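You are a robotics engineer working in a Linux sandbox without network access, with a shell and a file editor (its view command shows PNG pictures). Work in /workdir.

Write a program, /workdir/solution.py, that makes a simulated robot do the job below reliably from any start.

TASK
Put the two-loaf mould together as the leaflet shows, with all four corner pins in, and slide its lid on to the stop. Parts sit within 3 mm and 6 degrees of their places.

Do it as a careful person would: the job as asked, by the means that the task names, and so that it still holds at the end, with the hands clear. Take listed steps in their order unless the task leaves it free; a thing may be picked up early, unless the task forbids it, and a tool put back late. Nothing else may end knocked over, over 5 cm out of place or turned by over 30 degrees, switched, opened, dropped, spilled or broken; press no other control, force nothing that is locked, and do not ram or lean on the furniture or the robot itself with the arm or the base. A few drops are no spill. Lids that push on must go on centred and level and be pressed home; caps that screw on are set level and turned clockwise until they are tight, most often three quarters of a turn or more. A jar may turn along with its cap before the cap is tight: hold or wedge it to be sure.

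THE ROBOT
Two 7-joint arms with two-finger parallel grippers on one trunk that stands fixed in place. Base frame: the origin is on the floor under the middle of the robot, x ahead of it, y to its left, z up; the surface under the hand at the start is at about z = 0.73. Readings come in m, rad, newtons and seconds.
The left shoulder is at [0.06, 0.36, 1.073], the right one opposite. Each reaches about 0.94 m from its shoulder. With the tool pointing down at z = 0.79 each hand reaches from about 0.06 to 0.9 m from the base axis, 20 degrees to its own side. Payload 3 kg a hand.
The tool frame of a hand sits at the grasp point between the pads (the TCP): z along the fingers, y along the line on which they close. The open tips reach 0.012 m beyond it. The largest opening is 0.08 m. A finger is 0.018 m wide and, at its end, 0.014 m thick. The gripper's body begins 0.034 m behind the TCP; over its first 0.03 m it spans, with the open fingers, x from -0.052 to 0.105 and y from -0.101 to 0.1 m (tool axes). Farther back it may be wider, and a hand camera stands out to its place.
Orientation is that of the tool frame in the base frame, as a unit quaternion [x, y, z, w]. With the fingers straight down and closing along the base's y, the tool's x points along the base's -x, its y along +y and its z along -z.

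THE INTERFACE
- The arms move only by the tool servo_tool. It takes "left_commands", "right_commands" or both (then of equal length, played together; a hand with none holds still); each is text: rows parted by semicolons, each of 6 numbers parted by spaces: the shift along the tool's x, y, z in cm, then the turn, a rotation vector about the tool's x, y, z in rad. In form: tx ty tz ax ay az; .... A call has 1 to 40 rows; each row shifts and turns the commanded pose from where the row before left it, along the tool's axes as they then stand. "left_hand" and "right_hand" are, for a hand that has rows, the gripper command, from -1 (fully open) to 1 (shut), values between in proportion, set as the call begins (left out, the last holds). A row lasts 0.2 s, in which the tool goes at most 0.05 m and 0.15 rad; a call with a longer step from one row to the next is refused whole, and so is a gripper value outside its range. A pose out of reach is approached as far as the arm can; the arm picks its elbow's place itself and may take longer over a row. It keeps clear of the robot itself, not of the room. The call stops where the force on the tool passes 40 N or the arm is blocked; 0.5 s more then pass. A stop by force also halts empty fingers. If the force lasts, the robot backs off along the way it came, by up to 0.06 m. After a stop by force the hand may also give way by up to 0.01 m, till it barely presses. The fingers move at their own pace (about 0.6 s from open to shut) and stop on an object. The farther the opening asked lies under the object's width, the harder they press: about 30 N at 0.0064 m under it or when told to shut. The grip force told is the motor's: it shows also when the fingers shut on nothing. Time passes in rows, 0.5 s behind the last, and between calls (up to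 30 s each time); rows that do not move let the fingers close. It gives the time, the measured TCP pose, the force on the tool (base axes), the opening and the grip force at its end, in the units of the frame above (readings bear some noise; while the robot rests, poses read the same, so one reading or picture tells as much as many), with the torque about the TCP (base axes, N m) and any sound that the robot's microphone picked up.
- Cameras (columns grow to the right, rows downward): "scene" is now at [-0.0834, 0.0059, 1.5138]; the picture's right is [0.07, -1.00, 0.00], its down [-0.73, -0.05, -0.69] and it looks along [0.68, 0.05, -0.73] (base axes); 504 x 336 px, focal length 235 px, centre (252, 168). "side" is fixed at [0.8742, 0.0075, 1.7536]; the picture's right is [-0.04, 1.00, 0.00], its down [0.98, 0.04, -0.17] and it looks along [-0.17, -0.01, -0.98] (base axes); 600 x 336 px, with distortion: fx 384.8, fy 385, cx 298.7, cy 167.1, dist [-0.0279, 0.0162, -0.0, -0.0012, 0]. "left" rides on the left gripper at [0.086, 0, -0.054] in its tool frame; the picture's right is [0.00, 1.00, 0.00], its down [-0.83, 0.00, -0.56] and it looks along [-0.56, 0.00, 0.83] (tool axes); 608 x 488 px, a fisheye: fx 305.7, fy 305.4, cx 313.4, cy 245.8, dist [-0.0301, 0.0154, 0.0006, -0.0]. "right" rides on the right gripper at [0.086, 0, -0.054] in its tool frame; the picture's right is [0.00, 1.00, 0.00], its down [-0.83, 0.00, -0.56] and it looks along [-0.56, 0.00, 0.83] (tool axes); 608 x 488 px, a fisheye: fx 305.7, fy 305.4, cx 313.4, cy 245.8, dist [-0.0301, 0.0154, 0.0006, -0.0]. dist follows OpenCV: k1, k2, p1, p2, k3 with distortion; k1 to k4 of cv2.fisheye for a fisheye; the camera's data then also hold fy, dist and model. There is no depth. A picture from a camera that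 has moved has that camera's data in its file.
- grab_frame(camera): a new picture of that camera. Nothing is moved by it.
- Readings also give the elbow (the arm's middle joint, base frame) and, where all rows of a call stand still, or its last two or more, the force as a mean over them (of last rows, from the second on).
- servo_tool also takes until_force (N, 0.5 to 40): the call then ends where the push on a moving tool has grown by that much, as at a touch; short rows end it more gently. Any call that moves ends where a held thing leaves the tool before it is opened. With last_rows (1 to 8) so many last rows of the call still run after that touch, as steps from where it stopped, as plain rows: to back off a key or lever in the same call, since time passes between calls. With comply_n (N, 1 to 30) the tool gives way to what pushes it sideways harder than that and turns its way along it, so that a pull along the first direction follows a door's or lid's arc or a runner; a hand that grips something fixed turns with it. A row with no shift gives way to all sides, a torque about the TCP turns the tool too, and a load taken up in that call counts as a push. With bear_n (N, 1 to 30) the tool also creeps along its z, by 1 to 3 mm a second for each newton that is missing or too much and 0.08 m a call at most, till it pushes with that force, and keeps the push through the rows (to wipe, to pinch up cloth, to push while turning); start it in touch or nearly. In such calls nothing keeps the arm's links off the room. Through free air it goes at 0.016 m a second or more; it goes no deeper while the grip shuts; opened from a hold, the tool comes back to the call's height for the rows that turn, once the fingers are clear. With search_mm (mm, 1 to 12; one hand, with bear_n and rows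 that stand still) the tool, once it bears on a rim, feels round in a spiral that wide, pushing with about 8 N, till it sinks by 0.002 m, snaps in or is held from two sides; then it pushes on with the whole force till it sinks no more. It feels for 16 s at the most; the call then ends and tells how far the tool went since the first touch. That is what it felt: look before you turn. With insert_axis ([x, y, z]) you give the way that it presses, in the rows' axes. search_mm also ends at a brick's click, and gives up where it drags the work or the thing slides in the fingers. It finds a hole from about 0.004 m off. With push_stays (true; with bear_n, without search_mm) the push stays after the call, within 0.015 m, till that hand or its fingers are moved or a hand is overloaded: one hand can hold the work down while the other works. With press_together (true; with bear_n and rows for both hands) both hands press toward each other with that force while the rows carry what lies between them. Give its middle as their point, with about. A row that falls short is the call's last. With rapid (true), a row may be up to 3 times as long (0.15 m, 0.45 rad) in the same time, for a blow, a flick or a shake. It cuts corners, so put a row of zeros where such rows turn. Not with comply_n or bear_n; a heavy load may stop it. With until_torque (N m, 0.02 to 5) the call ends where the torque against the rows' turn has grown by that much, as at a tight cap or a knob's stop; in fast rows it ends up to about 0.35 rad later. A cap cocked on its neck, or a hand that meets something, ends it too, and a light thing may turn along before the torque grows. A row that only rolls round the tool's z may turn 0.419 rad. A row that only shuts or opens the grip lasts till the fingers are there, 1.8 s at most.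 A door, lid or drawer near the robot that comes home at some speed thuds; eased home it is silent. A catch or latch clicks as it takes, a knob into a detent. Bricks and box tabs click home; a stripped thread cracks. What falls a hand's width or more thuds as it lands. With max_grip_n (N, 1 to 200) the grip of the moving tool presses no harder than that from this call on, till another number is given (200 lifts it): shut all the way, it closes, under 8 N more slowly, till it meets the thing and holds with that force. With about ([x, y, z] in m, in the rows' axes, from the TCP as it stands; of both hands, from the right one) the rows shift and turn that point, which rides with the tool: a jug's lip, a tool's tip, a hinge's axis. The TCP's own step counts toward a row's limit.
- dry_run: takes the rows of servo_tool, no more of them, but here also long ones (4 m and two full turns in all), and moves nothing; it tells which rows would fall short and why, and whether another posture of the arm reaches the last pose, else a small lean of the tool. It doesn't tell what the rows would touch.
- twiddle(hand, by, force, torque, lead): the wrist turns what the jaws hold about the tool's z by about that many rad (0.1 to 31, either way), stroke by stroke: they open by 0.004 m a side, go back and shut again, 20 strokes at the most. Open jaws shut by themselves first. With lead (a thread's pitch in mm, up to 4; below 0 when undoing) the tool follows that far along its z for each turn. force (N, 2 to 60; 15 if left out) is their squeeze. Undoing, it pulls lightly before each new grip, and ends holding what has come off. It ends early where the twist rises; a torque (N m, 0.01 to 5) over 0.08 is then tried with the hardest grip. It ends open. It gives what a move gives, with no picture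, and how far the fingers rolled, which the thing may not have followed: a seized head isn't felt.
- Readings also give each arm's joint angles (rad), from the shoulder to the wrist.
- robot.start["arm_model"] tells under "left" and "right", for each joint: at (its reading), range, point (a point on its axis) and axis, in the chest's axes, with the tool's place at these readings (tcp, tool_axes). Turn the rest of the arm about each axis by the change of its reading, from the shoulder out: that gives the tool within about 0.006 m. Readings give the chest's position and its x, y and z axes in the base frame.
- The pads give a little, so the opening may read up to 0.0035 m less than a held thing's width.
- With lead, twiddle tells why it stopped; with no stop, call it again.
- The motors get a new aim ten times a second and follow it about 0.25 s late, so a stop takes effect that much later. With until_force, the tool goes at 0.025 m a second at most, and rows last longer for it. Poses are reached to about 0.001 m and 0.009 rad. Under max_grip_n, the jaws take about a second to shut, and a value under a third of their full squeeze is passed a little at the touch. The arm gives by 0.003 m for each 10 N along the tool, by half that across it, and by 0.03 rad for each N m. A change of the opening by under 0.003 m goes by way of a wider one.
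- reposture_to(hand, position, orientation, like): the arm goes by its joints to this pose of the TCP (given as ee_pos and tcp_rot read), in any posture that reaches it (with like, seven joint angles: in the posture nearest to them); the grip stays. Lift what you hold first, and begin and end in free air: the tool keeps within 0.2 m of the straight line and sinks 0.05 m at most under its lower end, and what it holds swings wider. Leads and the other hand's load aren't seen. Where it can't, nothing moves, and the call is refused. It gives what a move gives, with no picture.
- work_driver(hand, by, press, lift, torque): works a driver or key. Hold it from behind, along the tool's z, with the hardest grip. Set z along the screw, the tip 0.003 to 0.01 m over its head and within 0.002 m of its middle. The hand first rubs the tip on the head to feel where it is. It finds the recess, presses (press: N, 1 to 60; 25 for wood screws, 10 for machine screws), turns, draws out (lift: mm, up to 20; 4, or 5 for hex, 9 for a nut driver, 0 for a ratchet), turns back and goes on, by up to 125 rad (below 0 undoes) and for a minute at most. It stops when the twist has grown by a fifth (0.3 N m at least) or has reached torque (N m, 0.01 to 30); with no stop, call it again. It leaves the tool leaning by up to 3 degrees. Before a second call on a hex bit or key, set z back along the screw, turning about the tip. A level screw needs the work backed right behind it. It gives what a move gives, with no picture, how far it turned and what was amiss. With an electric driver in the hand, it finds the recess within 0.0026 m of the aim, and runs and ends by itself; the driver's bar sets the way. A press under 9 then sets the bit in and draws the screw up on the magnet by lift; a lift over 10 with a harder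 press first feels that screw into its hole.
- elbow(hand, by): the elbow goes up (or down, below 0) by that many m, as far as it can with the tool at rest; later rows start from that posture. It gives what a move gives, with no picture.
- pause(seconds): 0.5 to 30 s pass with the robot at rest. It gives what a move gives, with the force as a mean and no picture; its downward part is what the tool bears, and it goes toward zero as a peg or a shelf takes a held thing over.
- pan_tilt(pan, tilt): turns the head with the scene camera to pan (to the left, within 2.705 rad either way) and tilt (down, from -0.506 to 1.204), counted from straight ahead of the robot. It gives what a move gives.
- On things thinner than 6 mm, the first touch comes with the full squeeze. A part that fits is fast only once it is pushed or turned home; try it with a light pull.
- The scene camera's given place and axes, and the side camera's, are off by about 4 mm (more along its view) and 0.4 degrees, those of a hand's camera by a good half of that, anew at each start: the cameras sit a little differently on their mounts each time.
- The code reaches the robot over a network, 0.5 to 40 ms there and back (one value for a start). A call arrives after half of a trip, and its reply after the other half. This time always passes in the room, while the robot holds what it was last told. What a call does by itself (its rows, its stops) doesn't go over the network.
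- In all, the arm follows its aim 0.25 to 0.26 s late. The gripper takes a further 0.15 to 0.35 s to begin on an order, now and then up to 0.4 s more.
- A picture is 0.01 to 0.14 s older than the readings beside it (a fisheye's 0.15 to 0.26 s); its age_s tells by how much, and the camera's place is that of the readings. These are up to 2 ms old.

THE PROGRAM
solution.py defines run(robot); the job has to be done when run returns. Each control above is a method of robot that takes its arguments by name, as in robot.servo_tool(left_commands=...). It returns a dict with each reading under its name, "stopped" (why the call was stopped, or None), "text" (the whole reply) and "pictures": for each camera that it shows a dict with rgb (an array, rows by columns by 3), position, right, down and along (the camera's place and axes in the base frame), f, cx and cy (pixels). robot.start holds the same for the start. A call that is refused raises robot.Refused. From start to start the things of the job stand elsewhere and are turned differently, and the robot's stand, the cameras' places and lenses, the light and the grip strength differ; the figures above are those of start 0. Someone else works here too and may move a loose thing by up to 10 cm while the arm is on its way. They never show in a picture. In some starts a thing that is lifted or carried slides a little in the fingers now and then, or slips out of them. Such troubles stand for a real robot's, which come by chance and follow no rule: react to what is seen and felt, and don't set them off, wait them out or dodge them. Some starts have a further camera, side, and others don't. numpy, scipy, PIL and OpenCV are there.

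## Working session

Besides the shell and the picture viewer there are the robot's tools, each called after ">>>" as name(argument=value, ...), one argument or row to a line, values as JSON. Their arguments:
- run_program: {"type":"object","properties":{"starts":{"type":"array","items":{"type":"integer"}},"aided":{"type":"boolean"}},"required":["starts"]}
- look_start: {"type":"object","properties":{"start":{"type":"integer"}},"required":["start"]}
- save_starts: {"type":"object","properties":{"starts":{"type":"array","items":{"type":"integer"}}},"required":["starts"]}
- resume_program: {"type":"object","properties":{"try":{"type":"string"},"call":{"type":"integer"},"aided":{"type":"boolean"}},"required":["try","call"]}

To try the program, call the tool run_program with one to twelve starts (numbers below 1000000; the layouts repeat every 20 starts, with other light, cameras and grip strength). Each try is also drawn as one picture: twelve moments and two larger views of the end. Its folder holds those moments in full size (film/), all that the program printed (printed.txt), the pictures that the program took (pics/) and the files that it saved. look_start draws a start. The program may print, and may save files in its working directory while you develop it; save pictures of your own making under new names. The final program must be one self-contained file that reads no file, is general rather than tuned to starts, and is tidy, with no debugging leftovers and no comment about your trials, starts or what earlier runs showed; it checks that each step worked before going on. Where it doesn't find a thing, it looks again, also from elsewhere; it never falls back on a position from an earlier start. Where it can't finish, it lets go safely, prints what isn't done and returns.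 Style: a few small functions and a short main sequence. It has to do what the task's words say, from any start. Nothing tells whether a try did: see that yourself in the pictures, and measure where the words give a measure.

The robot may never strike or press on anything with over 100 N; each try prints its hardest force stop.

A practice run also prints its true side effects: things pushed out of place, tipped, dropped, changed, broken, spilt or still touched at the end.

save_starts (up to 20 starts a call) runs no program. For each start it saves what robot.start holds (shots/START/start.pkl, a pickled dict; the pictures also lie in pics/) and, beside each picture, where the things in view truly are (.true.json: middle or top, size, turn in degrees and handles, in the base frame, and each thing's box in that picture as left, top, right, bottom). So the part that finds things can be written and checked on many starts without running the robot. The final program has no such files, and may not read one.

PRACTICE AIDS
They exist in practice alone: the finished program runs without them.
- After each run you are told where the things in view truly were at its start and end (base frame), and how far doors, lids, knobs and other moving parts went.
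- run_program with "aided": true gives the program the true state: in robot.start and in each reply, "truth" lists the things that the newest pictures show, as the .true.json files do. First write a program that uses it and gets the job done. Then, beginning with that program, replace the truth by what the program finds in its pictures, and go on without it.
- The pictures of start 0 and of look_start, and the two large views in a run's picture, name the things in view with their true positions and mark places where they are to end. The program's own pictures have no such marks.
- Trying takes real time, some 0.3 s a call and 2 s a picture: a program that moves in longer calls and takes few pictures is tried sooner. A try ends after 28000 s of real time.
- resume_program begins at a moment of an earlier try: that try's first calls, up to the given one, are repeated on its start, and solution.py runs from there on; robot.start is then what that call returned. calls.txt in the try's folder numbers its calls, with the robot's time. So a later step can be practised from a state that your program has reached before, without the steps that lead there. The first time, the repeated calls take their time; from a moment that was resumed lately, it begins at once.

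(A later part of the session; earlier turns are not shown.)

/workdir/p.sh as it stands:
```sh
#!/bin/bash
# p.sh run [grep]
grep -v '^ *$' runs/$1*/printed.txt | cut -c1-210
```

View /workdir/start0/pics/000_scene.png

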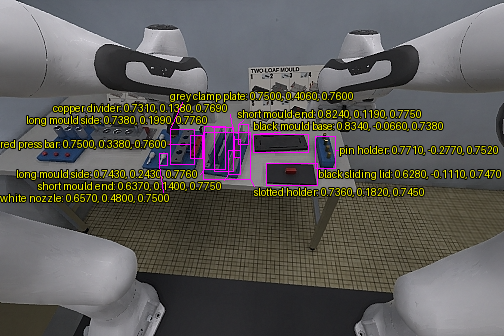

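View /workdir/start0/pics/000_side.png

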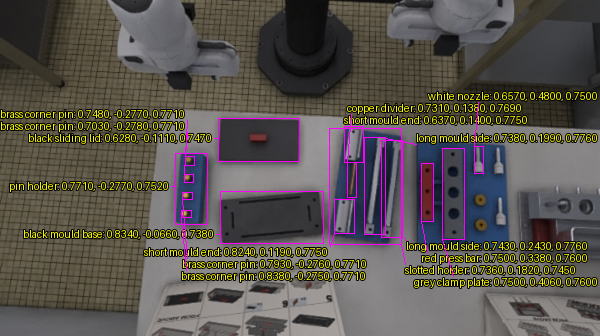

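```bash
cd /workdir; ./p.sh 012_start4 | grep -v TRUE | cut -c1-170 | head -230
```

```text
  #1 t1/2 r [690.4 -170.3 981.4 -0.1 0.2 -0.1] e[0.4 -0.3 1.4|-0.1 0.2 -0.1] F[-1.2 0.7 0.4] T[0.02 -0.03 -0.02] w80.0 g0 
  shot 0 right #3
pads 0.9461382113821137
    refine base 0.94 [0.36 0.71 0.   0.   0.   1.57] -> [ 809.71 -110.36  -88.43]
    refine base 0.94 [ 0.06 -2.31  0.    0.    0.   -5.93] -> [ 809.72 -110.36  -88.43]
    refine base 0.27 [-0.99  0.76  0.    0.    0.    0.62] -> [ 809.88 -139.12  -96.88]
    refine base 0.18 [ 1.71 -0.67  0.    0.    0.   -1.12] -> [ 808.8  -108.82  -76.12]
    refine lid 0.96 [-1.29  1.47  0.    0.    0.    0.36] -> [636.63 -81.92 -97.14]
    refine lid 0.34 [0.79 6.71 0.   0.   0.   1.51] -> [ 818.71 -134.79  -88.49]
    refine lid 0.36 [-2.32  1.76  0.    0.    0.   -3.45] -> [ 810.45 -152.47  -85.95]
    refine lid 0.33 [1.59 1.84 0.   0.   0.   3.1 ] -> [ 636.36  -82.01 -101.9 ]
    refine pin holder 0.90 [ 1.45 -0.86  0.    0.    0.    0.6 ] -> [ 829.49 -292.8     3.1 ]
    refine pin holder 0.37 [ 1.5  -2.83  0.    0.    0.    0.97] -> [ 829.25 -300.95   -4.03]
    refine pin holder 0.40 [ 0.52 -1.51  0.    0.    0.   -2.16] -> [ 828.84 -284.37   10.34]
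    refine pin holder 0.26 [-1.24  3.33  0.    0.    0.    1.78] -> [ 827.97 -300.45  -18.22]
calibration 0.9474908280922433 [-86.73  -0.71  55.17 107.64 107.76  33.36]
  #4 t8/13 r [471.7 -419.8 987.9 -0.1 0.0 0.0] e[1.7 0.2 -2.1|-0.1 0.0 0.0] F[-0.3 0.4 0.0] T[-0.01 0.02 0.03] w80.0 g0 
  #5 t10/15 l [690.5 137.7 979.5 -0.1 0.1 0.1] e[0.5 -2.3 -0.5|-0.1 0.1 0.1] F[0.3 0.4 0.2] T[-0.01 0.03 0.01] w79.9 g0 
  shot 1 left #7
pads 0.9192073170731707
    refine rack 0.85 [-0.24 -1.44  0.    0.    0.   -0.69] -> [762.63 186.59  -5.69]
    refine rack 0.27 [ 0.24  1.21  0.    0.    0.   -0.21] -> [757.24 180.21  -0.21]
    refine rack 0.23 [-1.64  0.54  0.    0.    0.    0.31] -> [755.52 173.88 -12.19]
    refine rack 0.23 [ 0.33 -1.28  0.    0.    0.    0.12] -> [754.44 165.76   5.12]
calibration 0.855429292929293 [-86.7   -1.02  58.66 107.81 107.68  33.28]
  #8 t16/26 l [636.8 -80.9 818.8 -7.3 -12.0 -0.0] e[-0.6 1.1 1.3|-0.1 0.0 -0.0] F[0.8 -0.4 -0.4] T[-0.03 0.00 -0.01] w61.9 g0 
  shot 2 left #10
    refine lid 0.79 [-0.05 -0.01  0.    0.    0.   -0.16] -> [637.37 -82.   -97.29]
  #11 t21/33 l [638.0 -81.0 757.7 -7.3 -12.1 -0.2] e[0.6 1.0 0.2|0.0 -0.1 -0.2] F[0.9 0.5 1.1] T[-0.03 0.01 0.00] w61.9 g0 
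  #12 t23/37 l [638.0 -81.0 757.8 -7.1 -12.1 -0.1] e[0.6 1.0 0.3|0.1 -0.1 -0.1] F[0.5 -0.4 -0.3] T[0.02 0.02 -0.02] w43.8 g23 
  #13 t25/40 l [637.3 -80.3 798.8 -7.1 -12.0 -0.1] e[-0.1 1.7 -0.7|0.2 0.0 -0.1] F[-0.5 0.5 -3.0] T[-0.01 -0.02 -0.01] w43.8 g23 
  #14 t27/45 l [660.1 230.2 871.3 -0.0 -12.4 0.1] e[-0.4 0.2 1.5|-0.0 -0.3 0.1] F[0.0 -0.4 -2.5] T[0.03 0.00 0.02] w43.8 g23 
  #15 t31/52 r [779.3 -109.9 807.0 1.7 -15.1 0.1] e[-1.4 1.4 1.0|0.1 -0.1 0.1] F[-0.4 -0.1 -0.1] T[0.03 0.02 0.01] w60.0 g0 
  shot 3 right #17
    refine base 0.68 [0.03 0.89 0.   0.   0.   0.  ] -> [ 811.62 -110.42  -88.4 ]
  #18 t36/63 r [781.7 -110.8 760.3 1.6 -15.1 0.0] e[0.1 0.5 6.3|0.0 -0.1 0.0] F[0.5 -0.1 -0.1] T[-0.02 -0.02 0.02] w60.0 g0 stopped in row 15 (right hand): touch
  #19 t38/68 r [770.5 -111.5 759.4 1.8 -15.6 -0.1] e[1.9 0.1 5.1|0.2 -0.6 -0.1] F[2.2 -0.1 8.2] T[-0.30 -0.05 0.11] w60.0 g0 
  #20 t42/78 r [591.6 -57.6 758.7 0.0 -15.4 0.0] e[2.6 0.3 4.4|0.0 -0.4 -0.0] F[4.5 -1.4 6.9] T[-0.03 -0.06 0.12] w60.1 g0 
  #21 t43/81 r [590.1 -58.9 824.7 -0.0 -15.1 0.1] e[1.1 -1.0 0.4|-0.0 -0.1 0.1] F[-0.1 -0.6 -0.4] T[0.03 -0.02 0.00] w60.1 g0 
  shot 4 right #23
    refine base 0.76 [1.92 0.69 0.   0.   0.   0.23] -> [632.69 -59.84 -89.77]
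base [1.92 0.69 0.   0.   0.   0.23]
  #24 t48/92 r [471.4 -420.6 989.2 0.1 -0.3 -0.1] e[1.4 -0.6 -0.8|0.1 -0.3 -0.1] F[0.4 0.0 -1.1] T[-0.01 0.02 0.01] w60.1 g0 
  #25 t51/99 l [760.9 -59.4 769.5 -0.1 -12.3 0.1] e[-1.6 -1.5 -0.3|-0.1 -0.2 0.1] F[-0.1 0.0 -3.6] T[0.00 -0.03 0.02] w43.8 g23 
  #26 t53/103 l [762.4 -58.6 757.8 -0.1 -12.2 0.0] e[-0.1 -0.7 5.0|-0.1 -0.1 0.0] F[0.0 0.3 -2.3] T[-0.01 0.01 0.04] w43.8 g23 stopped in row 5 (left hand): touch
  #27 t54/104 l [762.5 -58.6 757.9 -0.1 -12.2 -0.1] e[0.1 0.0 0.1|0.0 -0.0 -0.1] F[0.0 0.8 -0.1] T[0.01 -0.01 0.00] w62.1 g0 
  #28 t55/106 l [762.6 -56.6 818.6 -0.1 -12.2 0.0] e[0.1 2.0 0.7|-0.0 0.0 0.1] F[0.1 -0.3 -0.1] T[0.02 0.02 -0.02] w62.1 g0 
== near side
  #29 t58/109 l [770.4 247.7 859.8 -5.6 0.0 0.0] e[1.7 2.9 -0.8|0.1 0.0 0.0] F[-0.2 0.6 0.2] T[0.01 0.02 -0.03] w29.6 g0 
  shot 5 left #31
    refine rack 0.67 [0.32 0.57 0.   0.   0.   0.05] -> [763.3  187.11  -5.64]
  #32 t63/117 l [767.9 244.7 800.4 -5.6 0.0 0.0] e[-1.1 -0.6 -0.2|0.0 0.0 0.0] F[0.0 -0.4 -0.7] T[0.00 -0.02 0.01] w29.6 g0 
  #33 t64/120 l [768.0 245.1 800.5 -5.6 0.0 0.3] e[-1.0 -0.2 -0.1|0.0 0.0 0.3] F[0.0 3.1 0.8] T[0.12 0.00 0.01] w8.9 g23 
  #34 t65/124 l [768.5 244.1 842.1 -5.6 0.0 0.0] e[-0.5 -1.2 -0.5|0.0 0.0 0.0] F[-0.6 0.4 -1.8] T[0.02 0.02 -0.06] w8.9 g23 
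  #35 t68/135 l [588.2 -60.4 822.5 -89.6 0.0 -0.2] e[-3.0 -1.4 0.6|0.2 -0.0 -0.2] F[0.3 0.1 -2.7] T[0.01 -0.03 -0.01] w8.9 g23 
  shot 6 left #37
    refine base 0.69 [-0.65 -0.79  0.    0.    0.   -0.44] -> [631.9  -59.19 -90.21]
    refine near side 0.57 [ 0.09  0.05  1.08 -0.01  0.23 -0.01] -> 
  held 0.5746753246753247 [ 0.31  0.05  1.08 -0.01  0.23 -0.01]
  #38 t71/143 l [591.5 -57.8 814.0 -90.4 0.1 0.2] e[1.1 0.2 0.1|-0.2 0.1 0.2] F[0.3 -0.1 -2.9] T[0.00 0.01 -0.02] w8.9 g23 
  #39 t73/148 l [591.3 -57.4 800.5 -90.2 -0.1 0.1] e[0.9 0.6 2.6|0.1 -0.1 0.1] F[-3.4 0.7 4.1] T[-0.19 0.09 0.10] w8.9 g23 
  seated True [-0.53  0.98 -0.4   0.08 -0.1   0.05]
  #40 t74/151 l [591.3 -57.2 800.7 -90.2 -0.2 0.0] e[0.9 0.8 2.8|0.1 -0.2 0.0] F[-0.1 0.4 0.5] T[-0.01 0.02 0.00] w29.8 g0 
  #41 t76/152 l [594.0 -57.3 860.5 -90.2 -0.2 0.0] e[2.7 -0.1 -0.2|0.0 0.0 0.0] F[-0.1 0.8 -0.1] T[-0.05 0.02 -0.01] w29.8 g0 
  shot 7 left #43
    refine base 0.70 [-0.63  0.29  0.    0.    0.   -0.09] -> [632.18 -58.57 -90.3 ]
    refine near side 0.64 [-0.11  0.07  0.36 -0.01  0.23  0.04] -> 
  check 0.6356902356902356 [-0.11  0.07  0.36 -0.01  0.23  0.04]
== far side
  #44 t81/160 l [767.6 201.4 861.4 -186.0 -0.2 0.0] e[2.9 -0.1 0.8|-0.3 -0.2 0.0] F[0.2 -0.1 0.3] T[0.00 0.03 0.00] w29.8 g0 
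  shot 8 left #46
    refine rack 0.71 [ 0.94  0.81  0.    0.    0.   -0.06] -> [764.32 187.83  -5.7 ]
  #47 t85/167 l [766.6 201.6 799.9 -185.8 -0.2 0.0] e[0.8 -0.7 -0.7|-0.1 -0.2 0.0] F[-0.7 0.0 0.2] T[-0.03 0.01 -0.02] w29.8 g0 
  #48 t87/171 l [765.4 201.7 800.2 -185.7 -0.2 -0.1] e[-0.4 -0.6 -0.4|-0.0 -0.2 -0.1] F[-0.2 1.1 0.6] T[0.02 0.01 0.01] w8.8 g23 
  #49 t88/175 l [767.0 201.5 842.2 -185.8 -0.2 0.0] e[1.2 -0.8 -0.4|-0.1 -0.2 0.0] F[0.5 0.3 -2.2] T[-0.03 0.01 0.03] w8.8 g23 
  #50 t92/186 l [674.2 -56.3 822.5 -90.8 -0.2 0.1] e[0.5 2.8 0.9|-0.5 -0.0 0.1] F[0.0 -0.8 -1.0] T[0.02 0.02 0.00] w8.8 g23 
  shot 9 left #52
    refine base 0.61 [ 0.93 -0.77  0.    0.    0.   -0.01] -> [631.41 -59.49 -90.31]
    refine far side 0.65 [-0.33 -0.27  1.43  0.01 -0.44 -0.06] -> 
  held 0.6517064048620851 [ 0.75  0.27  1.42 -0.01  0.44 -0.06]
  #53 t94/193 l [673.3 -61.6 813.0 -90.3 -0.2 0.0] e[0.4 -1.6 -0.6|-0.0 0.1 0.0] F[0.0 0.3 -1.4] T[0.02 0.00 0.02] w8.8 g23 
  #54 t96/199 l [674.5 -62.6 806.6 -90.2 -0.6 -0.2] e[1.6 -2.6 9.0|0.1 -0.3 -0.2] F[-5.2 5.2 15.5] T[-0.11 0.29 0.03] w8.9 g23 
  #55 t97/202 l [676.0 -63.6 806.0 -90.2 -0.6 -0.5] e[1.5 -1.0 9.4|0.0 -0.1 -0.2] F[-6.0 7.9 16.7] T[0.06 0.35 -0.01] w8.9 g23 
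  #56 t98/205 l [677.1 -65.4 804.8 -90.2 -0.7 -0.7] e[1.1 -1.8 8.2|0.0 -0.1 -0.2] F[-7.7 8.5 14.6] T[0.02 0.39 -0.05] w8.9 g23 
  seated False [-5.83 -3.53  4.17  0.73  0.5   0.15]
  #57 t99/209 l [677.4 -68.2 821.1 -90.3 -0.7 -0.6] e[0.3 -2.8 -0.5|-0.2 -0.0 0.2] F[0.8 -0.3 -2.7] T[-0.01 -0.03 0.01] w8.8 g23 
  #58 t99/210 l [673.9 -62.7 820.7 -90.2 -0.2 -0.1] e[1.0 -2.7 -0.9|0.1 -0.0 -0.1] F[-0.8 0.7 -3.1] T[-0.02 0.01 0.02] w8.8 g23 
  shot 10 left #60
    refine base 0.61 [ 0.34  1.71  0.    0.    0.   -0.2 ] -> [633.12 -59.84 -90.51]
    refine far side 0.28 [ 0.24 -0.17  1.16  0.   -0.06 -0.04] -> 
  held 0.28021184400577753 [-0.18  0.18  1.16 -0.01  0.06 -0.04]
  #61 t102/218 l [674.7 -60.7 814.4 -90.3 -0.2 -0.1] e[0.1 -0.2 0.8|0.2 -0.0 -0.1] F[-0.7 0.0 -1.4] T[0.01 0.00 0.02] w8.8 g23 
  #62 t104/224 l [675.3 -60.3 804.0 -90.3 -0.2 -0.1] e[0.7 0.2 6.4|0.2 -0.0 -0.1] F[-3.1 3.5 7.6] T[0.05 0.11 -0.06] w8.8 g22 
  #63 t104/228 l [675.7 -60.3 804.0 -90.3 -0.2 -0.2] e[0.4 0.0 7.4|0.0 0.1 -0.1] F[-3.4 3.1 9.7] T[0.08 0.21 -0.03] w8.8 g23 
  #64 t105/231 l [675.8 -60.2 803.9 -90.3 -0.2 -0.2] e[0.1 0.1 7.3|0.0 0.0 0.0] F[-3.5 2.7 9.2] T[0.09 0.18 -0.05] w8.8 g23 
  seated False [ 0.4  -1.03  3.29  0.16 -0.07  0.18]
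  #65 t106/234 l [675.6 -60.5 820.7 -90.2 -0.2 -0.1] e[-0.2 -0.3 -0.9|0.2 -0.1 0.1] F[0.5 -1.2 -2.7] T[-0.03 0.02 0.02] w8.8 g23 
  #66 t107/236 l [674.4 -61.3 821.6 -90.6 -0.2 0.2] e[-0.2 -0.8 0.0|-0.1 -0.0 0.2] F[-0.2 0.0 -3.0] T[-0.01 0.03 0.01] w8.8 g23 
  shot 11 left #68
    refine base 0.55 [ 0.51 -0.46  0.    0.    0.    0.12] -> [632.65 -60.34 -90.39]
    refine far side 0.32 [ 0.26 -0.19  1.06  0.01 -0.06 -0.04] -> 
  held 0.31728454501685127 [-0.2   0.19  1.06 -0.01  0.06 -0.04]
  #69 t109/244 l [674.1 -60.2 814.3 -90.6 -0.2 0.2] e[-0.0 0.7 0.7|-0.3 -0.0 0.2] F[-0.1 -0.4 -3.2] T[0.02 -0.02 0.01] w8.8 g23 
  #70 t111/250 l [675.0 -59.8 803.4 -90.2 -0.2 0.0] e[0.9 1.1 5.8|0.2 0.1 0.0] F[-1.3 3.9 6.9] T[0.14 0.07 0.06] w8.8 g23 
  #71 t112/252 l [675.8 -59.2 802.8 -90.3 -0.0 -0.2] e[0.8 0.6 6.2|-0.2 0.2 -0.2] F[-2.1 3.7 9.4] T[0.21 0.11 -0.01] w8.8 g23 
  #72 t112/255 l [675.6 -60.1 798.3 -90.3 -0.0 -0.2] e[-0.2 -0.9 1.7|0.0 0.0 0.0] F[0.1 -2.5 1.5] T[0.23 0.00 0.00] w8.8 g23 
  seated True [ 1.06 -1.29 -2.31  0.16 -0.23  0.07]
  #73 t114/261 l [675.5 -60.1 798.3 -90.4 -0.0 -0.2] e[-0.3 -0.9 1.7|-0.1 -0.0 0.0] F[1.4 0.1 1.8] T[-0.01 -0.01 0.04] w30.3 g0 
  #74 t116/262 l [675.0 -59.7 858.0 -90.4 -0.0 -0.2] e[-0.5 0.4 -0.3|0.0 0.0 0.0] F[0.7 0.3 -0.3] T[-0.02 -0.02 -0.01] w30.3 g0 
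  shot 12 left #76
    refine base 0.58 [-1.19  0.15  0.    0.    0.    0.02] -> [632.81 -59.15 -90.37]
    refine far side 0.58 [-0.04 -0.38  0.68  0.42 -0.34 -0.2 ] -> 
  check 0.5784511784511784 [-0.04 -0.38  0.68  0.42 -0.34 -0.2 ]
== left end
  #77 t120/271 l [665.7 156.6 861.7 -185.4 -0.2 -0.1] e[-1.1 -0.8 -0.9|0.3 -0.2 -0.1] F[-0.2 -0.7 0.2] T[0.03 -0.03 0.03] w20.2 g0 
  shot 13 left #79
    refine rack 0.89 [-0.03 -0.29  0.    0.    0.   -0.1 ] -> [764.26 187.54  -5.8 ]
  #80 t125/278 l [666.6 158.4 803.2 -185.7 -0.2 0.2] e[-0.1 1.1 0.6|0.1 -0.2 0.2] F[0.6 0.1 0.6] T[0.00 -0.02 0.01] w20.2 g0 
  #81 t126/281 l [666.5 158.1 803.3 -185.7 -0.2 0.2] e[-0.2 0.8 0.7|0.1 -0.2 0.2] F[-0.3 -0.5 0.1] T[0.00 -0.01 0.04] w3.9 g23 
  #82 t127/284 l [667.2 158.0 844.4 -185.7 -0.2 0.2] e[0.5 0.7 -0.2|0.1 -0.2 0.2] F[0.3 -0.1 -1.6] T[0.03 0.02 -0.01] w3.9 g23 
  #83 t133/299 l [635.0 27.0 885.6 14.4 0.0 -0.2] e[1.4 1.1 -0.1|-0.3 0.2 -0.2] F[0.1 -0.1 -0.8] T[0.01 0.01 0.00] w3.9 g23 
  shot 14 left #85
    refine base 0.66 [1.76 0.73 0.   0.   0.   0.1 ] -> [633.53 -60.91 -90.27]
    refine left end 0.92 [-0.48 -0.02  0.32  0.03 -0.07 -0.  ] -> 
  held 0.9174941588785047 [ 0.55  0.04  0.32 -0.03  0.07 -0.  ]
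  #86 t136/306 l [633.4 23.2 878.2 14.5 -0.6 0.0] e[-0.3 -0.8 0.8|-0.3 -0.3 0.0] F[0.4 -0.2 -1.5] T[0.01 0.02 -0.01] w3.9 g23 
  #87 t140/318 l [633.5 38.7 816.2 -0.3 -0.2 0.1] e[-0.2 -0.4 0.8|-0.1 0.1 0.1] F[1.0 -0.3 -1.2] T[-0.01 0.01 -0.02] w3.9 g23 
  #88 t142/324 l [633.9 39.5 803.2 -0.3 -0.3 0.1] e[0.2 0.4 2.8|-0.1 -0.1 0.1] F[-0.2 1.3 1.1] T[0.03 0.05 0.01] w3.9 g23 
  seated True [-0.22 -0.54 -0.18 -0.09  0.05 -0.08]
  #89 t143/328 l [633.6 39.4 801.6 -0.3 -0.3 0.1] e[-0.1 0.3 1.2|-0.1 -0.1 0.1] F[0.0 0.2 0.2] T[-0.05 -0.01 0.00] w19.8 g0 
  #90 t144/329 l [633.3 39.8 863.3 -0.3 -0.3 0.1] e[-0.3 0.4 1.7|0.0 0.0 0.0] F[-0.3 0.9 -0.4] T[0.01 0.00 -0.01] w19.8 g0 
  shot 15 left #92
    refine base 0.62 [-1.15 -0.26  0.    0.    0.   -0.11] -> [633.27 -59.75 -90.38]
    refine left end 0.71 [ 0.29  0.35 -0.37  0.31 -0.24 -0.03] -> 
  check 0.7083333333333334 [ 0.29  0.35 -0.37  0.31 -0.24 -0.03]
== right end
  #93 t151/339 l [836.0 139.0 864.1 -186.0 6.0 0.0] e[0.2 -1.1 1.5|-0.2 -0.0 0.0] F[-0.4 0.0 1.3] T[-0.02 0.03 0.01] w19.8 g0 
  shot 16 left #95
    refine rack 0.92 [-0.04  1.    0.    0.    0.   -0.09] -> [764.32 188.55  -5.89]
  #96 t156/347 l [834.8 141.4 802.0 -185.9 6.0 0.0] e[-1.0 0.4 -0.6|0.0 -0.0 0.0] F[0.4 0.1 -1.0] T[0.01 0.00 -0.03] w19.8 g0 
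  #97 t157/349 l [834.8 141.2 802.2 -185.9 6.0 0.0] e[-1.0 0.2 -0.4|0.0 -0.0 0.0] F[0.0 -0.5 0.6] T[0.01 -0.02 0.01] w4.0 g24 
  #98 t158/352 l [834.4 141.3 843.5 -185.9 5.9 0.0] e[-1.4 0.3 -1.1|0.0 -0.1 0.0] F[0.8 -1.0 -1.5] T[0.00 0.01 -0.01] w4.0 g22 
  #99 t161/359 l [614.4 -150.7 883.3 -165.7 5.9 0.0] e[0.1 -1.1 -1.3|-0.4 -0.1 0.0] F[-0.4 0.2 -1.3] T[0.03 0.03 -0.01] w4.0 g23 
  shot 17 left #101
    refine base 0.58 [-1.22  0.85  0.    0.    0.   -0.05] -> [634.13 -58.54 -90.42]
    refine right end 0.98 [-0.2  -0.07 -0.05  0.   -0.15 -0.02] -> 
  held 0.9755331088664422 [ 0.35  0.06 -0.06  0.    0.15 -0.02]
  #102 t164/366 l [614.9 -147.8 877.5 -165.2 5.8 -0.1] e[-0.5 0.4 0.8|0.2 -0.0 -0.1] F[-0.1 0.4 -1.5] T[0.02 0.02 0.01] w4.0 g22 
  #103 t168/377 l [613.9 -158.2 814.5 -180.0 6.1 -0.2] e[-0.8 0.1 -0.2|0.4 0.2 -0.2] F[0.4 -0.3 -1.8] T[0.01 0.05 -0.03] w4.0 g23 
  #104 t170/385 l [613.8 -159.5 802.4 -180.2 6.1 0.1] e[-0.9 -1.2 2.7|0.2 0.2 0.1] F[0.1 -1.8 2.0] T[-0.11 0.03 -0.16] w4.0 g24 
  seated True [-0.65 -1.22 -0.21 -0.1  -0.25  0.16]
  #105 t172/393 l [613.9 -159.5 802.3 -180.2 6.1 0.2] e[-0.8 -1.2 2.6|0.2 0.2 0.2] F[0.1 0.3 -0.4] T[-0.03 -0.02 -0.03] w20.2 g0 
  #106 t173/396 l [612.7 -159.0 861.9 -180.2 6.1 0.2] e[-1.2 0.5 -0.4|0.0 0.0 0.0] F[0.0 0.2 -0.8] T[-0.01 0.00 0.00] w20.2 g0 
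  shot 18 left #108
    refine base 0.50 [ 0.99 -0.04  0.    0.    0.    0.06] -> [634.09 -59.52 -90.36]
    refine base 0.50 [ 0.99 -0.91  0.    0.    0.    0.06] -> [634.09 -59.52 -90.36]
    refine base 0.16 [-0.79 -0.97  0.    0.    0.    0.66] -> [640.15 -60.62 -97.26]
    refine base 0.17 [ 0.34  0.65  0.    0.    0.   -0.75] -> [635.7  -58.76 -81.17]
    refine base 0.11 [-0.33  0.08  0.    0.    0.   -0.44] -> [644.   -55.19 -75.86]
    refine right end 0.90 [-0.65  0.06 -0.26  0.83  0.08  0.14] -> 
  check 0.8956916099773243 [-0.65  0.06 -0.26  0.83  0.08  0.14]
  #109 t182/412 l [465.1 399.4 988.8 0.5 -0.1 -0.2] e[-4.9 -0.6 -1.2|0.5 -0.1 -0.2] F[-0.7 0.7 0.3] T[0.01 -0.02 -0.01] w20.2 g0 
== pin 1
  #110 t185/416 r [763.2 -300.7 857.9 3.1 -0.1 -0.1] e[0.2 -4.0 2.9|-0.0 -0.1 -0.1] F[-0.2 0.0 0.2] T[0.01 -0.01 -0.02] w31.9 g0 
  shot 19 right #112
    refine pin holder 0.90 [ 0.2   0.32  0.    0.    0.   -0.1 ] -> [ 830.55 -292.7     3.02]
  #113 t190/424 r [762.7 -296.2 793.6 3.1 -0.1 -0.1] e[-0.4 0.1 -1.4|0.1 -0.1 -0.1] F[1.0 0.3 0.5] T[-0.01 0.02 -0.01] w31.9 g0 
  #114 t191/427 r [762.7 -296.3 793.6 3.1 -0.1 -0.1] e[-0.4 -0.0 -1.4|0.1 -0.1 -0.1] F[0.1 0.4 -0.3] T[-0.05 0.02 0.00] w15.9 g23 
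  #115 t193/431 r [762.7 -295.8 835.9 3.1 -0.1 -0.1] e[-0.4 0.5 -1.1|0.1 -0.1 -0.1] F[1.5 0.1 -0.2] T[0.01 0.03 0.00] w15.9 g23 
  #116 t197/440 r [669.3 57.3 839.3 89.5 -0.2 0.0] e[0.5 -0.2 -2.3|-0.1 -0.2 0.0] F[0.2 -0.1 -0.4] T[0.01 0.03 -0.02] w15.9 g23 
  shot 20 right #118
    refine base 0.43 [0.07 0.13 0.   0.   0.   0.13] -> [634.21 -59.6  -90.23]
    refine base 0.58 [0.15 1.28 0.   0.   0.   0.33] -> [633.28 -59.68 -90.03]
    refine base 0.17 [-0.05 -0.06  0.    0.    0.   -1.23] -> [643.93 -59.48 -84.08]
    refine base 0.35 [-0.59  1.24  0.    0.    0.    1.12] -> [624.31 -59.11 -96.74]
    refine base 0.09 [-2.81  0.38  0.    0.    0.    0.25] -> [ 731.99   24.14 -102.61]
    refine pin 1 0.76 [ 0.84  0.08  0.05  0.   -0.03  0.  ] -> 
  held 0.7586580086580087 [ 0.83  0.08  0.05  0.   -0.03  0.  ]
  #119 t202/454 r [666.9 57.3 834.7 90.0 -0.2 0.0] e[-0.5 0.6 1.2|0.0 -0.2 0.0] F[0.1 0.3 -0.8] T[-0.01 -0.02 -0.03] w15.9 g23 
  #120 t205/476 r [667.8 58.1 792.4 89.8 0.4 -0.1] e[0.4 1.4 2.9|-0.1 0.4 -0.1] F[-0.8 -1.6 4.2] T[-0.08 0.02 -0.03] w15.9 g23 
  seated True [ 1.31 -0.41 -0.15 -0.08  0.38 -0.13]
  #121 t207/485 r [667.8 58.1 792.5 90.0 0.3 0.0] e[0.4 1.4 3.0|0.0 0.3 0.0] F[0.4 -0.3 -0.2] T[0.01 0.00 0.00] w31.9 g0 
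  #122 t208/488 r [666.8 59.1 852.3 90.0 0.5 0.0] e[-1.0 1.0 -0.2|0.0 0.2 0.0] F[-0.4 -0.2 0.0] T[0.02 -0.03 0.01] w31.9 g0 
  shot 21 right #124
    refine base 0.66 [-0.33  0.89  0.    0.    0.    0.38] -> [634.17 -59.35 -89.66]
    refine pin 1 0.82 [-0.16 -0.37 -0.04  0.11 -0.03  0.  ] -> 
  check 0.8181818181818182 [-0.16 -0.37 -0.04  0.11 -0.03  0.  ]
== pin 2
  #125 t213/497 r [809.2 -290.5 856.5 3.0 0.0 -0.5] e[1.1 3.4 1.5|-0.0 0.0 -0.5] F[-0.2 -0.4 1.4] T[-0.03 0.01 0.00] w31.9 g0 
  shot 22 right #127
    refine pin holder 0.91 [-0.65  0.13  0.    0.    0.    0.19] -> [ 829.89 -292.61    3.21]
  #128 t218/505 r [806.8 -294.2 795.0 3.1 0.0 0.0] e[-0.6 -0.3 0.0|-0.1 0.0 0.0] F[-0.7 0.4 -0.3] T[-0.02 -0.07 -0.06] w31.9 g0 
  #129 t219/508 r [806.8 -294.2 795.1 3.1 0.0 0.0] e[-0.6 -0.3 0.1|-0.1 0.0 0.0] F[-0.4 0.2 0.6] T[-0.02 -0.01 -0.03] w15.8 g23 
  #130 t220/510 r [807.9 -293.7 838.5 3.1 0.0 0.0] e[0.5 0.2 1.5|-0.1 0.0 0.0] F[0.8 -0.6 -0.9] T[0.00 -0.01 0.01] w15.8 g23 
  #131 t224/517 r [598.9 56.0 843.5 90.2 0.0 -0.2] e[-0.6 -1.6 0.4|-0.2 0.0 -0.2] F[0.1 0.3 0.5] T[0.03 -0.01 -0.03] w15.8 g23 
  shot 23 right #133
    refine base 0.62 [-0.35 -0.87  0.    0.    0.   -0.74] -> [633.3 -59.  -90.4]
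    refine pin 2 0.82 [ 1.68 -0.03  0.19 -0.   -0.05 -0.  ] -> 
  held 0.8210227272727273 [ 1.66 -0.03  0.19 -0.   -0.05 -0.  ]
  #134 t226/522 r [599.3 57.1 835.2 90.2 0.2 0.0] e[-0.8 0.3 0.3|0.6 0.1 -0.0] F[0.4 -0.6 -0.4] T[0.02 0.02 -0.02] w15.8 g23 
  #135 t230/536 r [600.4 57.8 794.0 89.7 0.2 -0.1] e[0.3 1.0 3.1|0.1 0.2 -0.1] F[-1.4 -3.7 5.1] T[-0.15 0.03 0.01] w15.8 g23 
  seated True [ 0.97 -0.36  0.08 -0.08  0.19  0.07]
  #136 t231/542 r [600.3 57.8 794.0 89.7 0.3 -0.2] e[0.2 1.0 3.1|0.1 0.3 -0.2] F[0.1 -0.5 -1.3] T[-0.03 -0.02 0.02] w31.5 g0 
  #137 t233/544 r [598.6 58.1 855.1 89.7 0.3 -0.2] e[-1.7 0.3 1.1|0.0 0.0 0.0] F[0.1 -0.1 -0.3] T[0.03 0.01 -0.01] w31.5 g0 
  shot 24 right #139
    refine base 0.56 [ 0.04  0.24  0.    0.    0.   -0.16] -> [633.53 -59.05 -90.56]
    refine pin 2 0.77 [-0.23 -0.02  0.04  0.01 -0.03  0.  ] -> 
  check 0.7685185185185185 [-0.23 -0.02  0.04  0.01 -0.03  0.  ]
== pin 3
  #140 t238/550 r [852.7 -293.5 856.5 3.2 -1.8 0.3] e[0.3 -2.2 1.5|-0.0 0.2 0.3] F[-0.5 -0.2 -0.3] T[-0.01 0.02 -0.03] w31.5 g0 
  shot 25 right #142
    refine pin holder 0.84 [-0.02 -0.21  0.    0.    0.   -0.12] -> [ 829.88 -292.82    3.09]
  #143 t243/556 r [851.0 -290.2 794.6 3.2 -1.9 -0.3] e[-1.4 1.4 -0.4|0.1 0.1 -0.3] F[0.6 -0.2 0.6] T[-0.02 0.00 0.00] w31.5 g0 
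  #144 t244/558 r [851.0 -290.2 794.5 3.2 -1.9 -0.2] e[-1.4 1.4 -0.5|0.1 0.1 -0.2] F[0.4 -0.6 -0.8] T[-0.01 0.02 -0.01] w15.3 g23 
  #145 t246/560 r [849.5 -291.3 836.4 3.2 -1.9 -0.2] e[-2.9 0.3 -0.6|0.1 0.1 -0.2] F[0.2 -0.7 -0.9] T[0.01 0.02 -0.04] w15.3 g23 
  #146 t249/565 r [666.4 -174.3 841.4 89.4 -1.8 -0.2] e[0.0 2.3 -1.1|-0.1 0.2 -0.2] F[-0.2 0.1 0.4] T[-0.01 -0.05 -0.03] w15.3 g23 
  shot 26 right #148
    refine base 0.68 [ 1.04 -0.05  0.    0.    0.    0.4 ] -> [633.48 -60.09 -90.15]
    refine pin 3 0.85 [ 2.39 -0.13  0.28 -0.01 -0.06 -0.  ] -> 
  held 0.8512396694214875 [ 2.38 -0.13  0.2  -0.01 -0.06  0.  ]
  #149 t252/570 r [666.3 -179.8 835.4 90.2 -2.2 -0.2] e[-0.7 -0.1 1.1|0.3 -0.3 -0.3] F[-0.4 0.2 -1.1] T[-0.01 0.00 0.00] w15.3 g23 
  #150 t255/586 r [666.4 -179.5 793.2 90.2 -2.1 -0.0] e[-0.6 0.2 2.9|0.3 -0.2 -0.0] F[-0.6 0.7 5.3] T[0.06 -0.02 0.02] w15.3 g23 
  seated True [ 0.29  0.64 -0.06 -0.01 -0.17  0.31]
  #151 t257/594 r [666.5 -179.4 793.2 90.2 -2.0 0.2] e[-0.5 0.3 2.9|0.3 -0.1 0.2] F[-0.2 0.3 0.0] T[-0.02 -0.01 0.00] w31.4 g0 
  #152 t259/596 r [666.0 -181.2 852.1 90.2 -2.0 0.2] e[-0.5 -1.8 -1.1|0.0 0.0 0.0] F[-0.6 0.4 -0.2] T[0.04 0.04 0.01] w31.4 g0 
  shot 27 right #154
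    refine base 0.72 [ 0.1   0.16  0.    0.    0.   -0.23] -> [633.63 -60.19 -90.38]
    refine pin 3 0.88 [-0.97  0.08 -0.13 -0.2  -0.07  0.  ] -> 
  check 0.8768115942028986 [-0.97  0.08 -0.13 -0.2  -0.07  0.  ]
== pin 4
```

View /workdir/runs/012_start4/film.png

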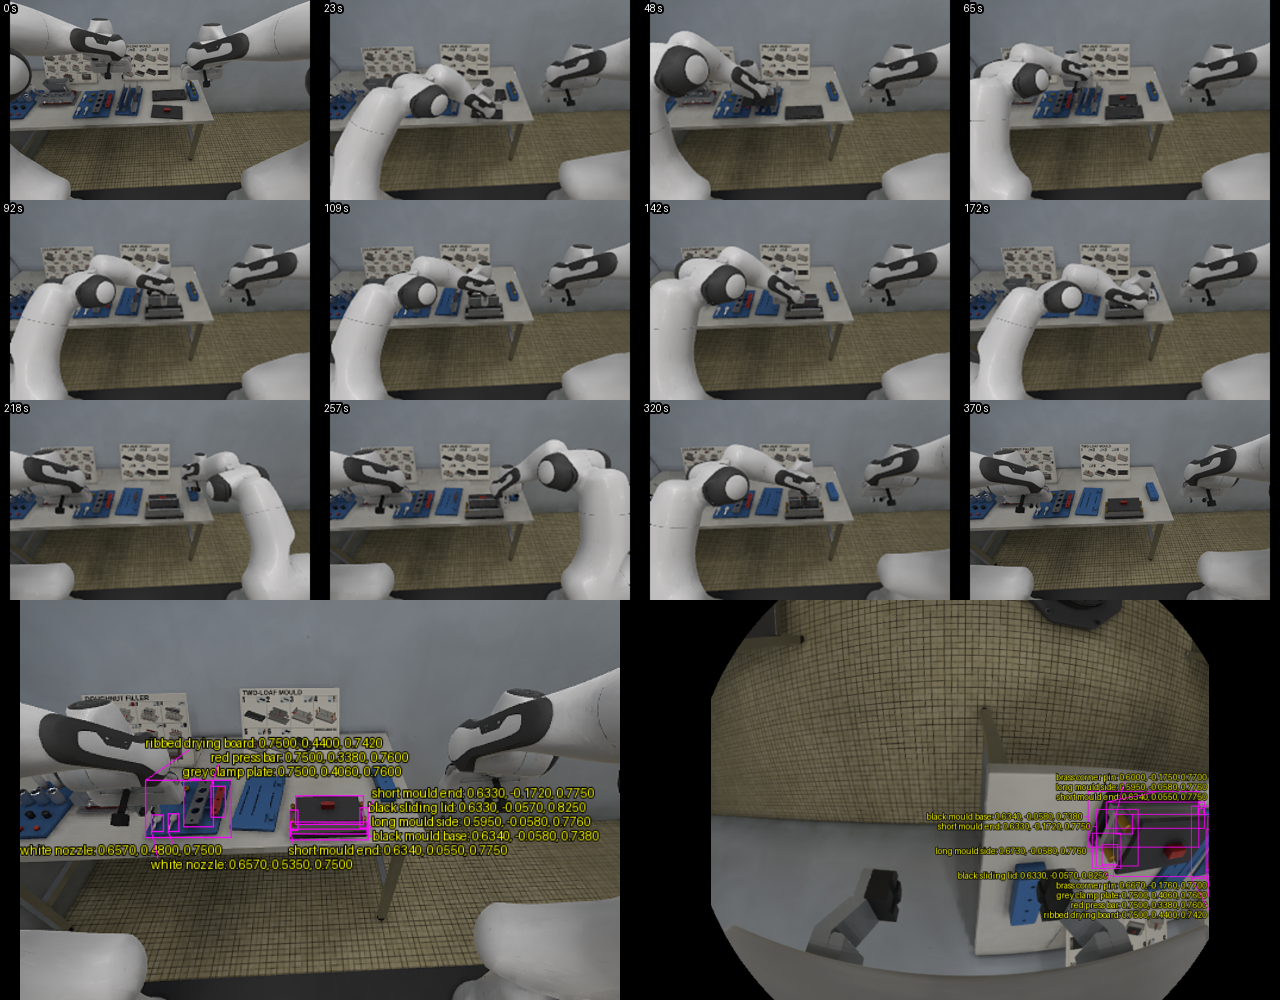

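```bash
cd /workdir; ./p.sh 012_start4 | cut -c1-170 | sed -n '/== divider/,$p'; echo; ./p.sh 012_start5 | cut -c1-170 | sed -n '/== lid/,$p'
```

```text
== divider
  #171 t292/656 l [758.3 142.6 850.4 -5.6 0.0 0.2] e[-1.4 -1.2 0.4|0.3 0.0 0.2] F[0.2 0.0 0.1] T[0.02 0.04 0.01] w20.2 g0 
  shot 31 left #173
    refine rack 0.91 [-0.57 -0.81  0.    0.    0.    0.05] -> [763.67 187.8   -5.84]
  #174 t297/661 l [758.4 144.2 790.6 -5.6 -0.1 0.2] e[-0.7 1.2 0.6|0.2 -0.1 0.2] F[-0.5 0.3 0.0] T[0.03 0.01 -0.03] w20.2 g0 
  #175 t298/663 l [758.3 144.1 790.6 -6.1 -0.1 0.2] e[-0.8 1.1 0.6|-0.2 -0.1 0.2] F[-0.5 -0.1 -0.7] T[-0.04 0.00 0.03] w3.8 g23 
  #176 t299/666 l [758.4 144.3 832.8 -6.1 -0.1 0.2] e[-0.7 1.3 0.8|-0.2 -0.1 0.2] F[0.0 0.4 -2.0] T[-0.01 0.03 0.01] w3.8 g23 
  #177 t302/673 l [632.1 -59.7 884.7 -0.3 -0.2 0.0] e[-0.9 0.2 2.1|-0.4 -0.1 0.0] F[-1.1 0.0 -1.3] T[0.00 0.01 -0.01] w3.8 g23 
  shot 32 left #179
      TRUE copper divider [633. -60. 863.] yaw 0.0 tilt 0
    refine base 0.49 [-0.28 -0.29  0.    0.    0.   -0.28] -> [633.58 -59.62 -90.24]
    refine base 0.50 [-0.29  1.58  0.    0.    0.   -0.28] -> [633.58 -59.61 -90.24]
    refine base 0.21 [0.35 0.52 0.   0.   0.   0.02] -> [632.47 -57.31 -97.45]
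    refine base 0.22 [-0.26  0.12  0.    0.    0.   -0.27] -> [629.08 -62.62 -82.73]
    refine base 0.16 [-0.95 -0.24  0.    0.    0.   -0.14] -> [ 622.97  -58.92 -102.6 ]
    refine divider 0.97 [ 0.19  0.04  0.21 -0.02  0.05 -0.  ] -> 
  held 0.973704268292683 [ 0.24  0.06  0.21 -0.02  0.05 -0.  ]
  #180 t310/696 l [632.7 -59.0 872.3 0.2 -0.2 -0.0] e[0.3 0.7 -2.1|0.5 -0.1 -0.0] F[0.3 0.1 -0.7] T[0.02 -0.01 -0.01] w3.8 g23 
  #181 t316/735 l [632.2 -59.2 801.8 -0.3 -0.2 0.0] e[-0.2 0.5 3.4|-0.1 -0.1 -0.0] F[-1.4 -0.9 7.8] T[0.03 0.05 -0.04] w3.7 g23 
  seated True [-0.18  0.44  0.41 -0.02 -0.08 -0.1 ]
  #182 t318/746 l [632.2 -59.3 801.8 -0.3 -0.2 0.0] e[-0.2 0.4 3.4|-0.1 -0.1 -0.0] F[0.4 0.5 0.6] T[0.02 -0.02 -0.01] w19.6 g0 
  #183 t320/747 l [631.7 -57.8 861.2 -0.3 -0.2 0.0] e[-0.5 1.5 -0.6|0.0 0.0 0.0] F[0.7 -1.0 -0.7] T[0.02 0.00 -0.02] w19.6 g0 
  shot 33 left #185
      TRUE copper divider [633. -59. 780.] yaw 0.0 tilt 0
    refine base 0.56 [ 0.01  0.23  0.    0.    0.   -0.09] -> [633.81 -59.61 -90.33]
    refine divider 1.00 [-0.09  0.02  0.3  -0.01 -0.14 -0.13] -> 
  check 1.0 [-0.09  0.02  0.3  -0.01 -0.14 -0.13]
  #186 t325/754 l [471.3 401.1 988.2 -0.0 -0.1 0.2] e[1.3 1.1 -1.8|-0.0 -0.1 0.2] F[0.3 -1.3 0.9] T[0.01 0.01 0.03] w19.6 g0 
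== lid
  #187 t330/759 r [762.0 -55.0 817.9 180.1 -0.2 0.1] e[0.0 2.9 0.4|0.1 -0.2 0.1] F[0.1 -0.1 -0.7] T[0.03 0.00 -0.03] w61.9 g0 
  shot 34 right #189
    refine lid 0.59 [ 0.49 -0.04  0.    0.    0.    0.06] -> [761.96 -58.41 -89.94]
  #190 t335/765 r [762.8 -56.6 757.5 180.0 -0.2 0.1] e[0.8 1.8 0.0|-0.1 -0.2 0.1] F[-0.2 0.9 0.2] T[0.01 0.00 0.00] w61.9 g0 
  #191 t337/768 r [763.1 -57.0 757.7 180.0 -0.1 -0.2] e[1.1 1.4 0.2|-0.1 -0.1 -0.2] F[-0.5 1.1 0.0] T[-0.30 0.04 -0.03] w43.9 g24 
  #192 t338/771 r [762.2 -58.0 799.1 180.0 -0.1 -0.2] e[0.2 0.4 -0.4|-0.1 -0.1 -0.2] F[0.5 0.6 -3.9] T[0.01 0.02 0.01] w43.9 g23 
  #193 t341/777 r [633.9 -268.3 848.2 179.7 -0.2 -0.3] e[0.2 0.3 0.5|-0.0 -0.1 -0.3] F[-0.1 0.1 -1.7] T[-0.03 -0.04 0.03] w43.9 g23 
  shot 35 right #195
      TRUE black sliding lid [ 633. -269.  837.] yaw -90.0 tilt 0
    refine base 0.78 [-1.03 -0.89  0.    0.    0.    0.14] -> [632.92 -58.58 -90.19]
    refine lid 0.89 [ 0.11  0.16  0.74  0.06 -0.02  0.03] -> 
  held 0.8920243773184949 [-0.14  0.11  0.74  0.02  0.06  0.03]
  #196 t343/783 r [633.9 -267.3 838.7 179.7 0.2 0.2] e[0.7 0.2 -0.3|-0.1 0.4 0.2] F[0.1 -0.1 -2.4] T[0.04 0.00 0.00] w43.9 g23 
  #197 t345/788 r [633.0 -267.2 836.0 179.7 0.2 0.2] e[-0.2 0.3 4.0|-0.1 0.4 0.2] F[-0.3 0.6 -2.4] T[-0.03 0.00 -0.05] w43.9 g23 stopped in row 5 (right hand): touch
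  touch [208.81  -0.1    1.03   0.4   -0.25  -0.12]
  #198 t345/790 r [633.2 -267.2 836.0 179.7 -0.3 0.1] e[-0.0 0.3 -0.5|-0.1 -0.2 0.1] F[-0.8 -0.9 -3.3] T[0.06 0.02 -0.02] w43.9 g24 
  #199 t346/792 r [633.6 -258.1 836.0 179.7 -0.3 0.1] e[0.3 0.4 -0.5|-0.1 -0.2 0.1] F[0.7 0.3 -2.9] T[-0.01 -0.01 0.01] w43.9 g23 
  #200 t348/796 r [632.5 -243.4 835.8 179.7 -0.3 0.1] e[-0.8 0.1 -0.7|-0.1 -0.2 0.1] F[-0.4 -0.6 -2.6] T[0.00 -0.01 0.02] w43.9 g23 
  #201 t350/806 r [633.1 -208.8 835.6 179.5 -0.3 0.0] e[-0.3 -0.3 -0.1|-0.2 -0.2 0.0] F[0.1 -0.1 -2.0] T[0.07 -0.03 0.02] w43.9 g23 
  #202 t353/821 r [633.6 -158.7 835.7 179.7 -0.3 0.1] e[0.0 -0.2 0.0|-0.1 -0.2 0.1] F[0.4 -0.2 -3.8] T[0.01 -0.04 0.05] w43.9 g23 
  #203 t356/837 r [633.0 -109.3 835.8 179.7 -0.3 0.2] e[-0.8 -0.8 0.1|-0.1 -0.2 0.3] F[0.0 0.3 -3.2] T[0.00 -0.01 0.01] w43.9 g23 
  #204 t359/845 r [633.4 -68.7 836.2 179.7 -0.3 0.2] e[-0.5 -0.2 0.5|-0.1 -0.2 0.3] F[0.2 0.2 -2.8] T[0.04 0.01 0.02] w43.9 g24 
  #205 t360/852 r [633.3 -57.1 835.9 179.7 -0.3 0.2] e[-0.6 -3.6 0.2|-0.1 -0.2 0.3] F[0.3 -6.4 -2.5] T[-0.20 0.04 0.05] w43.9 g23 
  seated [-1.29 -0.69  0.94 -0.17 -0.25 -0.12]
  #206 t362/861 r [633.3 -57.1 836.1 179.7 -0.3 0.2] e[-0.6 -3.6 0.4|-0.1 -0.2 0.3] F[-0.3 0.7 -0.4] T[-0.03 0.01 0.03] w61.9 g0 
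  #207 t363/864 r [632.8 -58.4 896.4 179.7 -0.3 0.2] e[-0.5 -1.3 0.3|0.0 0.0 0.0] F[0.0 0.2 -0.5] T[-0.01 -0.02 -0.01] w61.9 g0 
  shot 36 right #209
      TRUE black sliding lid [633. -57. 825.] yaw -90.0 tilt 0
    refine base 0.67 [-1.43  0.19  0.    0.    0.   -0.17] -> [633.12 -57.15 -90.36]
    refine lid 0.82 [ 0.34 -0.18 -0.03 -0.29  0.26 -0.06] -> 
  check 0.8158072126727334 [ 0.34 -0.18 -0.03 -0.29  0.26 -0.06]
  #210 t370/876 r [469.6 -421.9 989.4 -0.2 -0.1 0.3] e[-0.4 -1.9 -0.6|-0.2 -0.1 0.3] F[-0.1 0.4 -1.1] T[0.02 -0.03 -0.01] w61.9 g0 

== lid
  #176 t320/738 r [760.6 -69.6 820.1 180.0 -0.1 0.2] e[-1.4 -1.9 2.6|-0.0 -0.1 0.2] F[-0.1 -0.4 -1.1] T[0.00 -0.01 0.01] w62.2 g0 
  shot 33 right #178
    refine lid 0.74 [-0.9  -0.74  0.    0.    0.    0.05] -> [761.26 -66.8  -89.95]
  #179 t324/744 r [761.7 -64.0 755.8 180.0 -0.1 0.2] e[0.4 2.8 -1.7|-0.0 -0.1 0.2] F[-0.1 0.2 -1.4] T[0.02 0.03 0.02] w62.2 g0 
  #180 t326/746 r [762.0 -63.7 756.3 180.0 0.1 -0.1] e[0.7 3.1 -1.2|-0.0 0.1 -0.1] F[-1.2 1.1 3.4] T[-0.41 -0.10 -0.15] w43.8 g41 
  #181 t327/749 r [761.0 -63.7 796.2 180.0 -0.1 -0.1] e[-0.3 3.1 -3.3|-0.0 -0.1 -0.1] F[-0.2 0.3 -3.5] T[0.00 0.04 0.04] w43.8 g41 
  #182 t330/754 r [635.0 -274.0 843.7 180.0 0.0 -0.1] e[-0.1 3.2 -2.6|-0.3 -0.1 -0.1] F[-0.2 -0.4 -3.1] T[0.02 0.03 0.01] w43.8 g41 
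  shot 34 right #184
      TRUE black sliding lid [ 635. -274.  834.] yaw -90.0 tilt 0
    refine base 0.73 [-1.96 -0.52  0.    0.    0.   -0.09] -> [632.75 -66.26 -89.78]
    refine lid 0.90 [ 0.13  0.13  0.62  0.04 -0.03  0.03] -> 
  held 0.9024374842131851 [-0.12  0.12  0.62  0.03  0.04  0.03]
  #185 t333/763 r [635.0 -274.0 840.5 180.6 0.7 -0.8] e[0.8 1.1 2.8|0.4 0.6 -0.8] F[-0.4 1.5 2.4] T[0.58 -0.24 0.08] w43.8 g41 
  #186 t335/772 r [633.3 -276.0 839.3 180.6 0.7 -0.6] e[-0.9 -0.9 8.6|0.4 0.6 -0.5] F[1.2 -0.9 -2.4] T[0.21 -0.05 -0.01] w43.8 g40 stopped in row 6 (right hand): touch
  touch [209.69  -0.69   5.62   0.62   0.54   0.38]
  #187 t335/776 r [635.0 -275.3 839.7 180.2 0.5 -0.5] e[0.8 -0.2 3.0|0.0 0.4 -0.4] F[-1.4 -2.5 5.5] T[0.82 -0.34 0.12] w43.8 g41 
  #188 t336/780 r [634.2 -267.4 839.9 180.8 0.3 -0.3] e[0.1 -1.3 3.2|0.6 0.3 -0.3] F[-4.0 -5.1 6.7] T[0.80 -0.34 0.47] w43.8 g42 
  #189 t338/787 r [633.4 -254.6 839.5 181.5 0.0 -0.5] e[-0.7 -3.5 2.8|1.3 -0.1 -0.4] F[-3.1 -0.3 -2.0] T[0.09 0.00 0.24] w43.8 g41 stopped in row 4 (right hand): touch
  seated [188.34  -0.72   5.82  -0.07   0.43   1.3 ]
  #190 t339/790 r [634.5 -254.5 839.6 181.1 0.1 -0.5] e[1.1 0.1 0.1|-0.3 0.1 0.0] F[-0.2 -0.3 -0.4] T[0.04 -0.03 0.00] w62.1 g0 
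  #191 t341/792 r [634.6 -253.3 900.6 181.1 0.1 -0.5] e[0.1 1.2 1.0|0.0 0.0 0.0] F[0.1 -0.1 0.0] T[-0.04 -0.03 -0.01] w62.1 g0 
  shot 35 right #193
      TRUE black sliding lid [ 630. -258.  807.] yaw -88.0 tilt 16
    refine base 0.10 [0.82 0.01 0.   0.   0.   0.14] -> [632.77 -67.08 -89.65]
    refine base 0.09 [-0.15 -0.93  0.    0.    0.    1.38] -> [ 643.1  -104.99  -95.91]
    refine base 0.09 [ 0.33 -0.5   0.    0.    0.   -0.04] -> [637.49 -78.57 -92.32]
    refine base 0.20 [-0.54 -0.64  0.    0.    0.    0.36] -> [ 634.46 -176.62  -99.42]
    refine base 0.01 [-1.65 -1.67  0.    0.    0.    1.58] -> [ 645.81  -88.24 -103.21]
EXC Traceback (most recent call last):
  File "solution.py", line 778, in run
    try: _run(_Count(robot))
         ~~~~^^^^^^^^^^^^^^^
  File "solution.py", line 723, in run
    slide_lid(bench)
    ~~~~~~~~~^^^^^^^
  File "solution.py", line 704, in slide_lid
    view = locate(bench, hand, base)
  File "solution.py", line 561, in locate
    raise Trouble(f'the {thing.name} was not found')
<run_path>.Trouble: the base was not found
  shot 36 right #194
```

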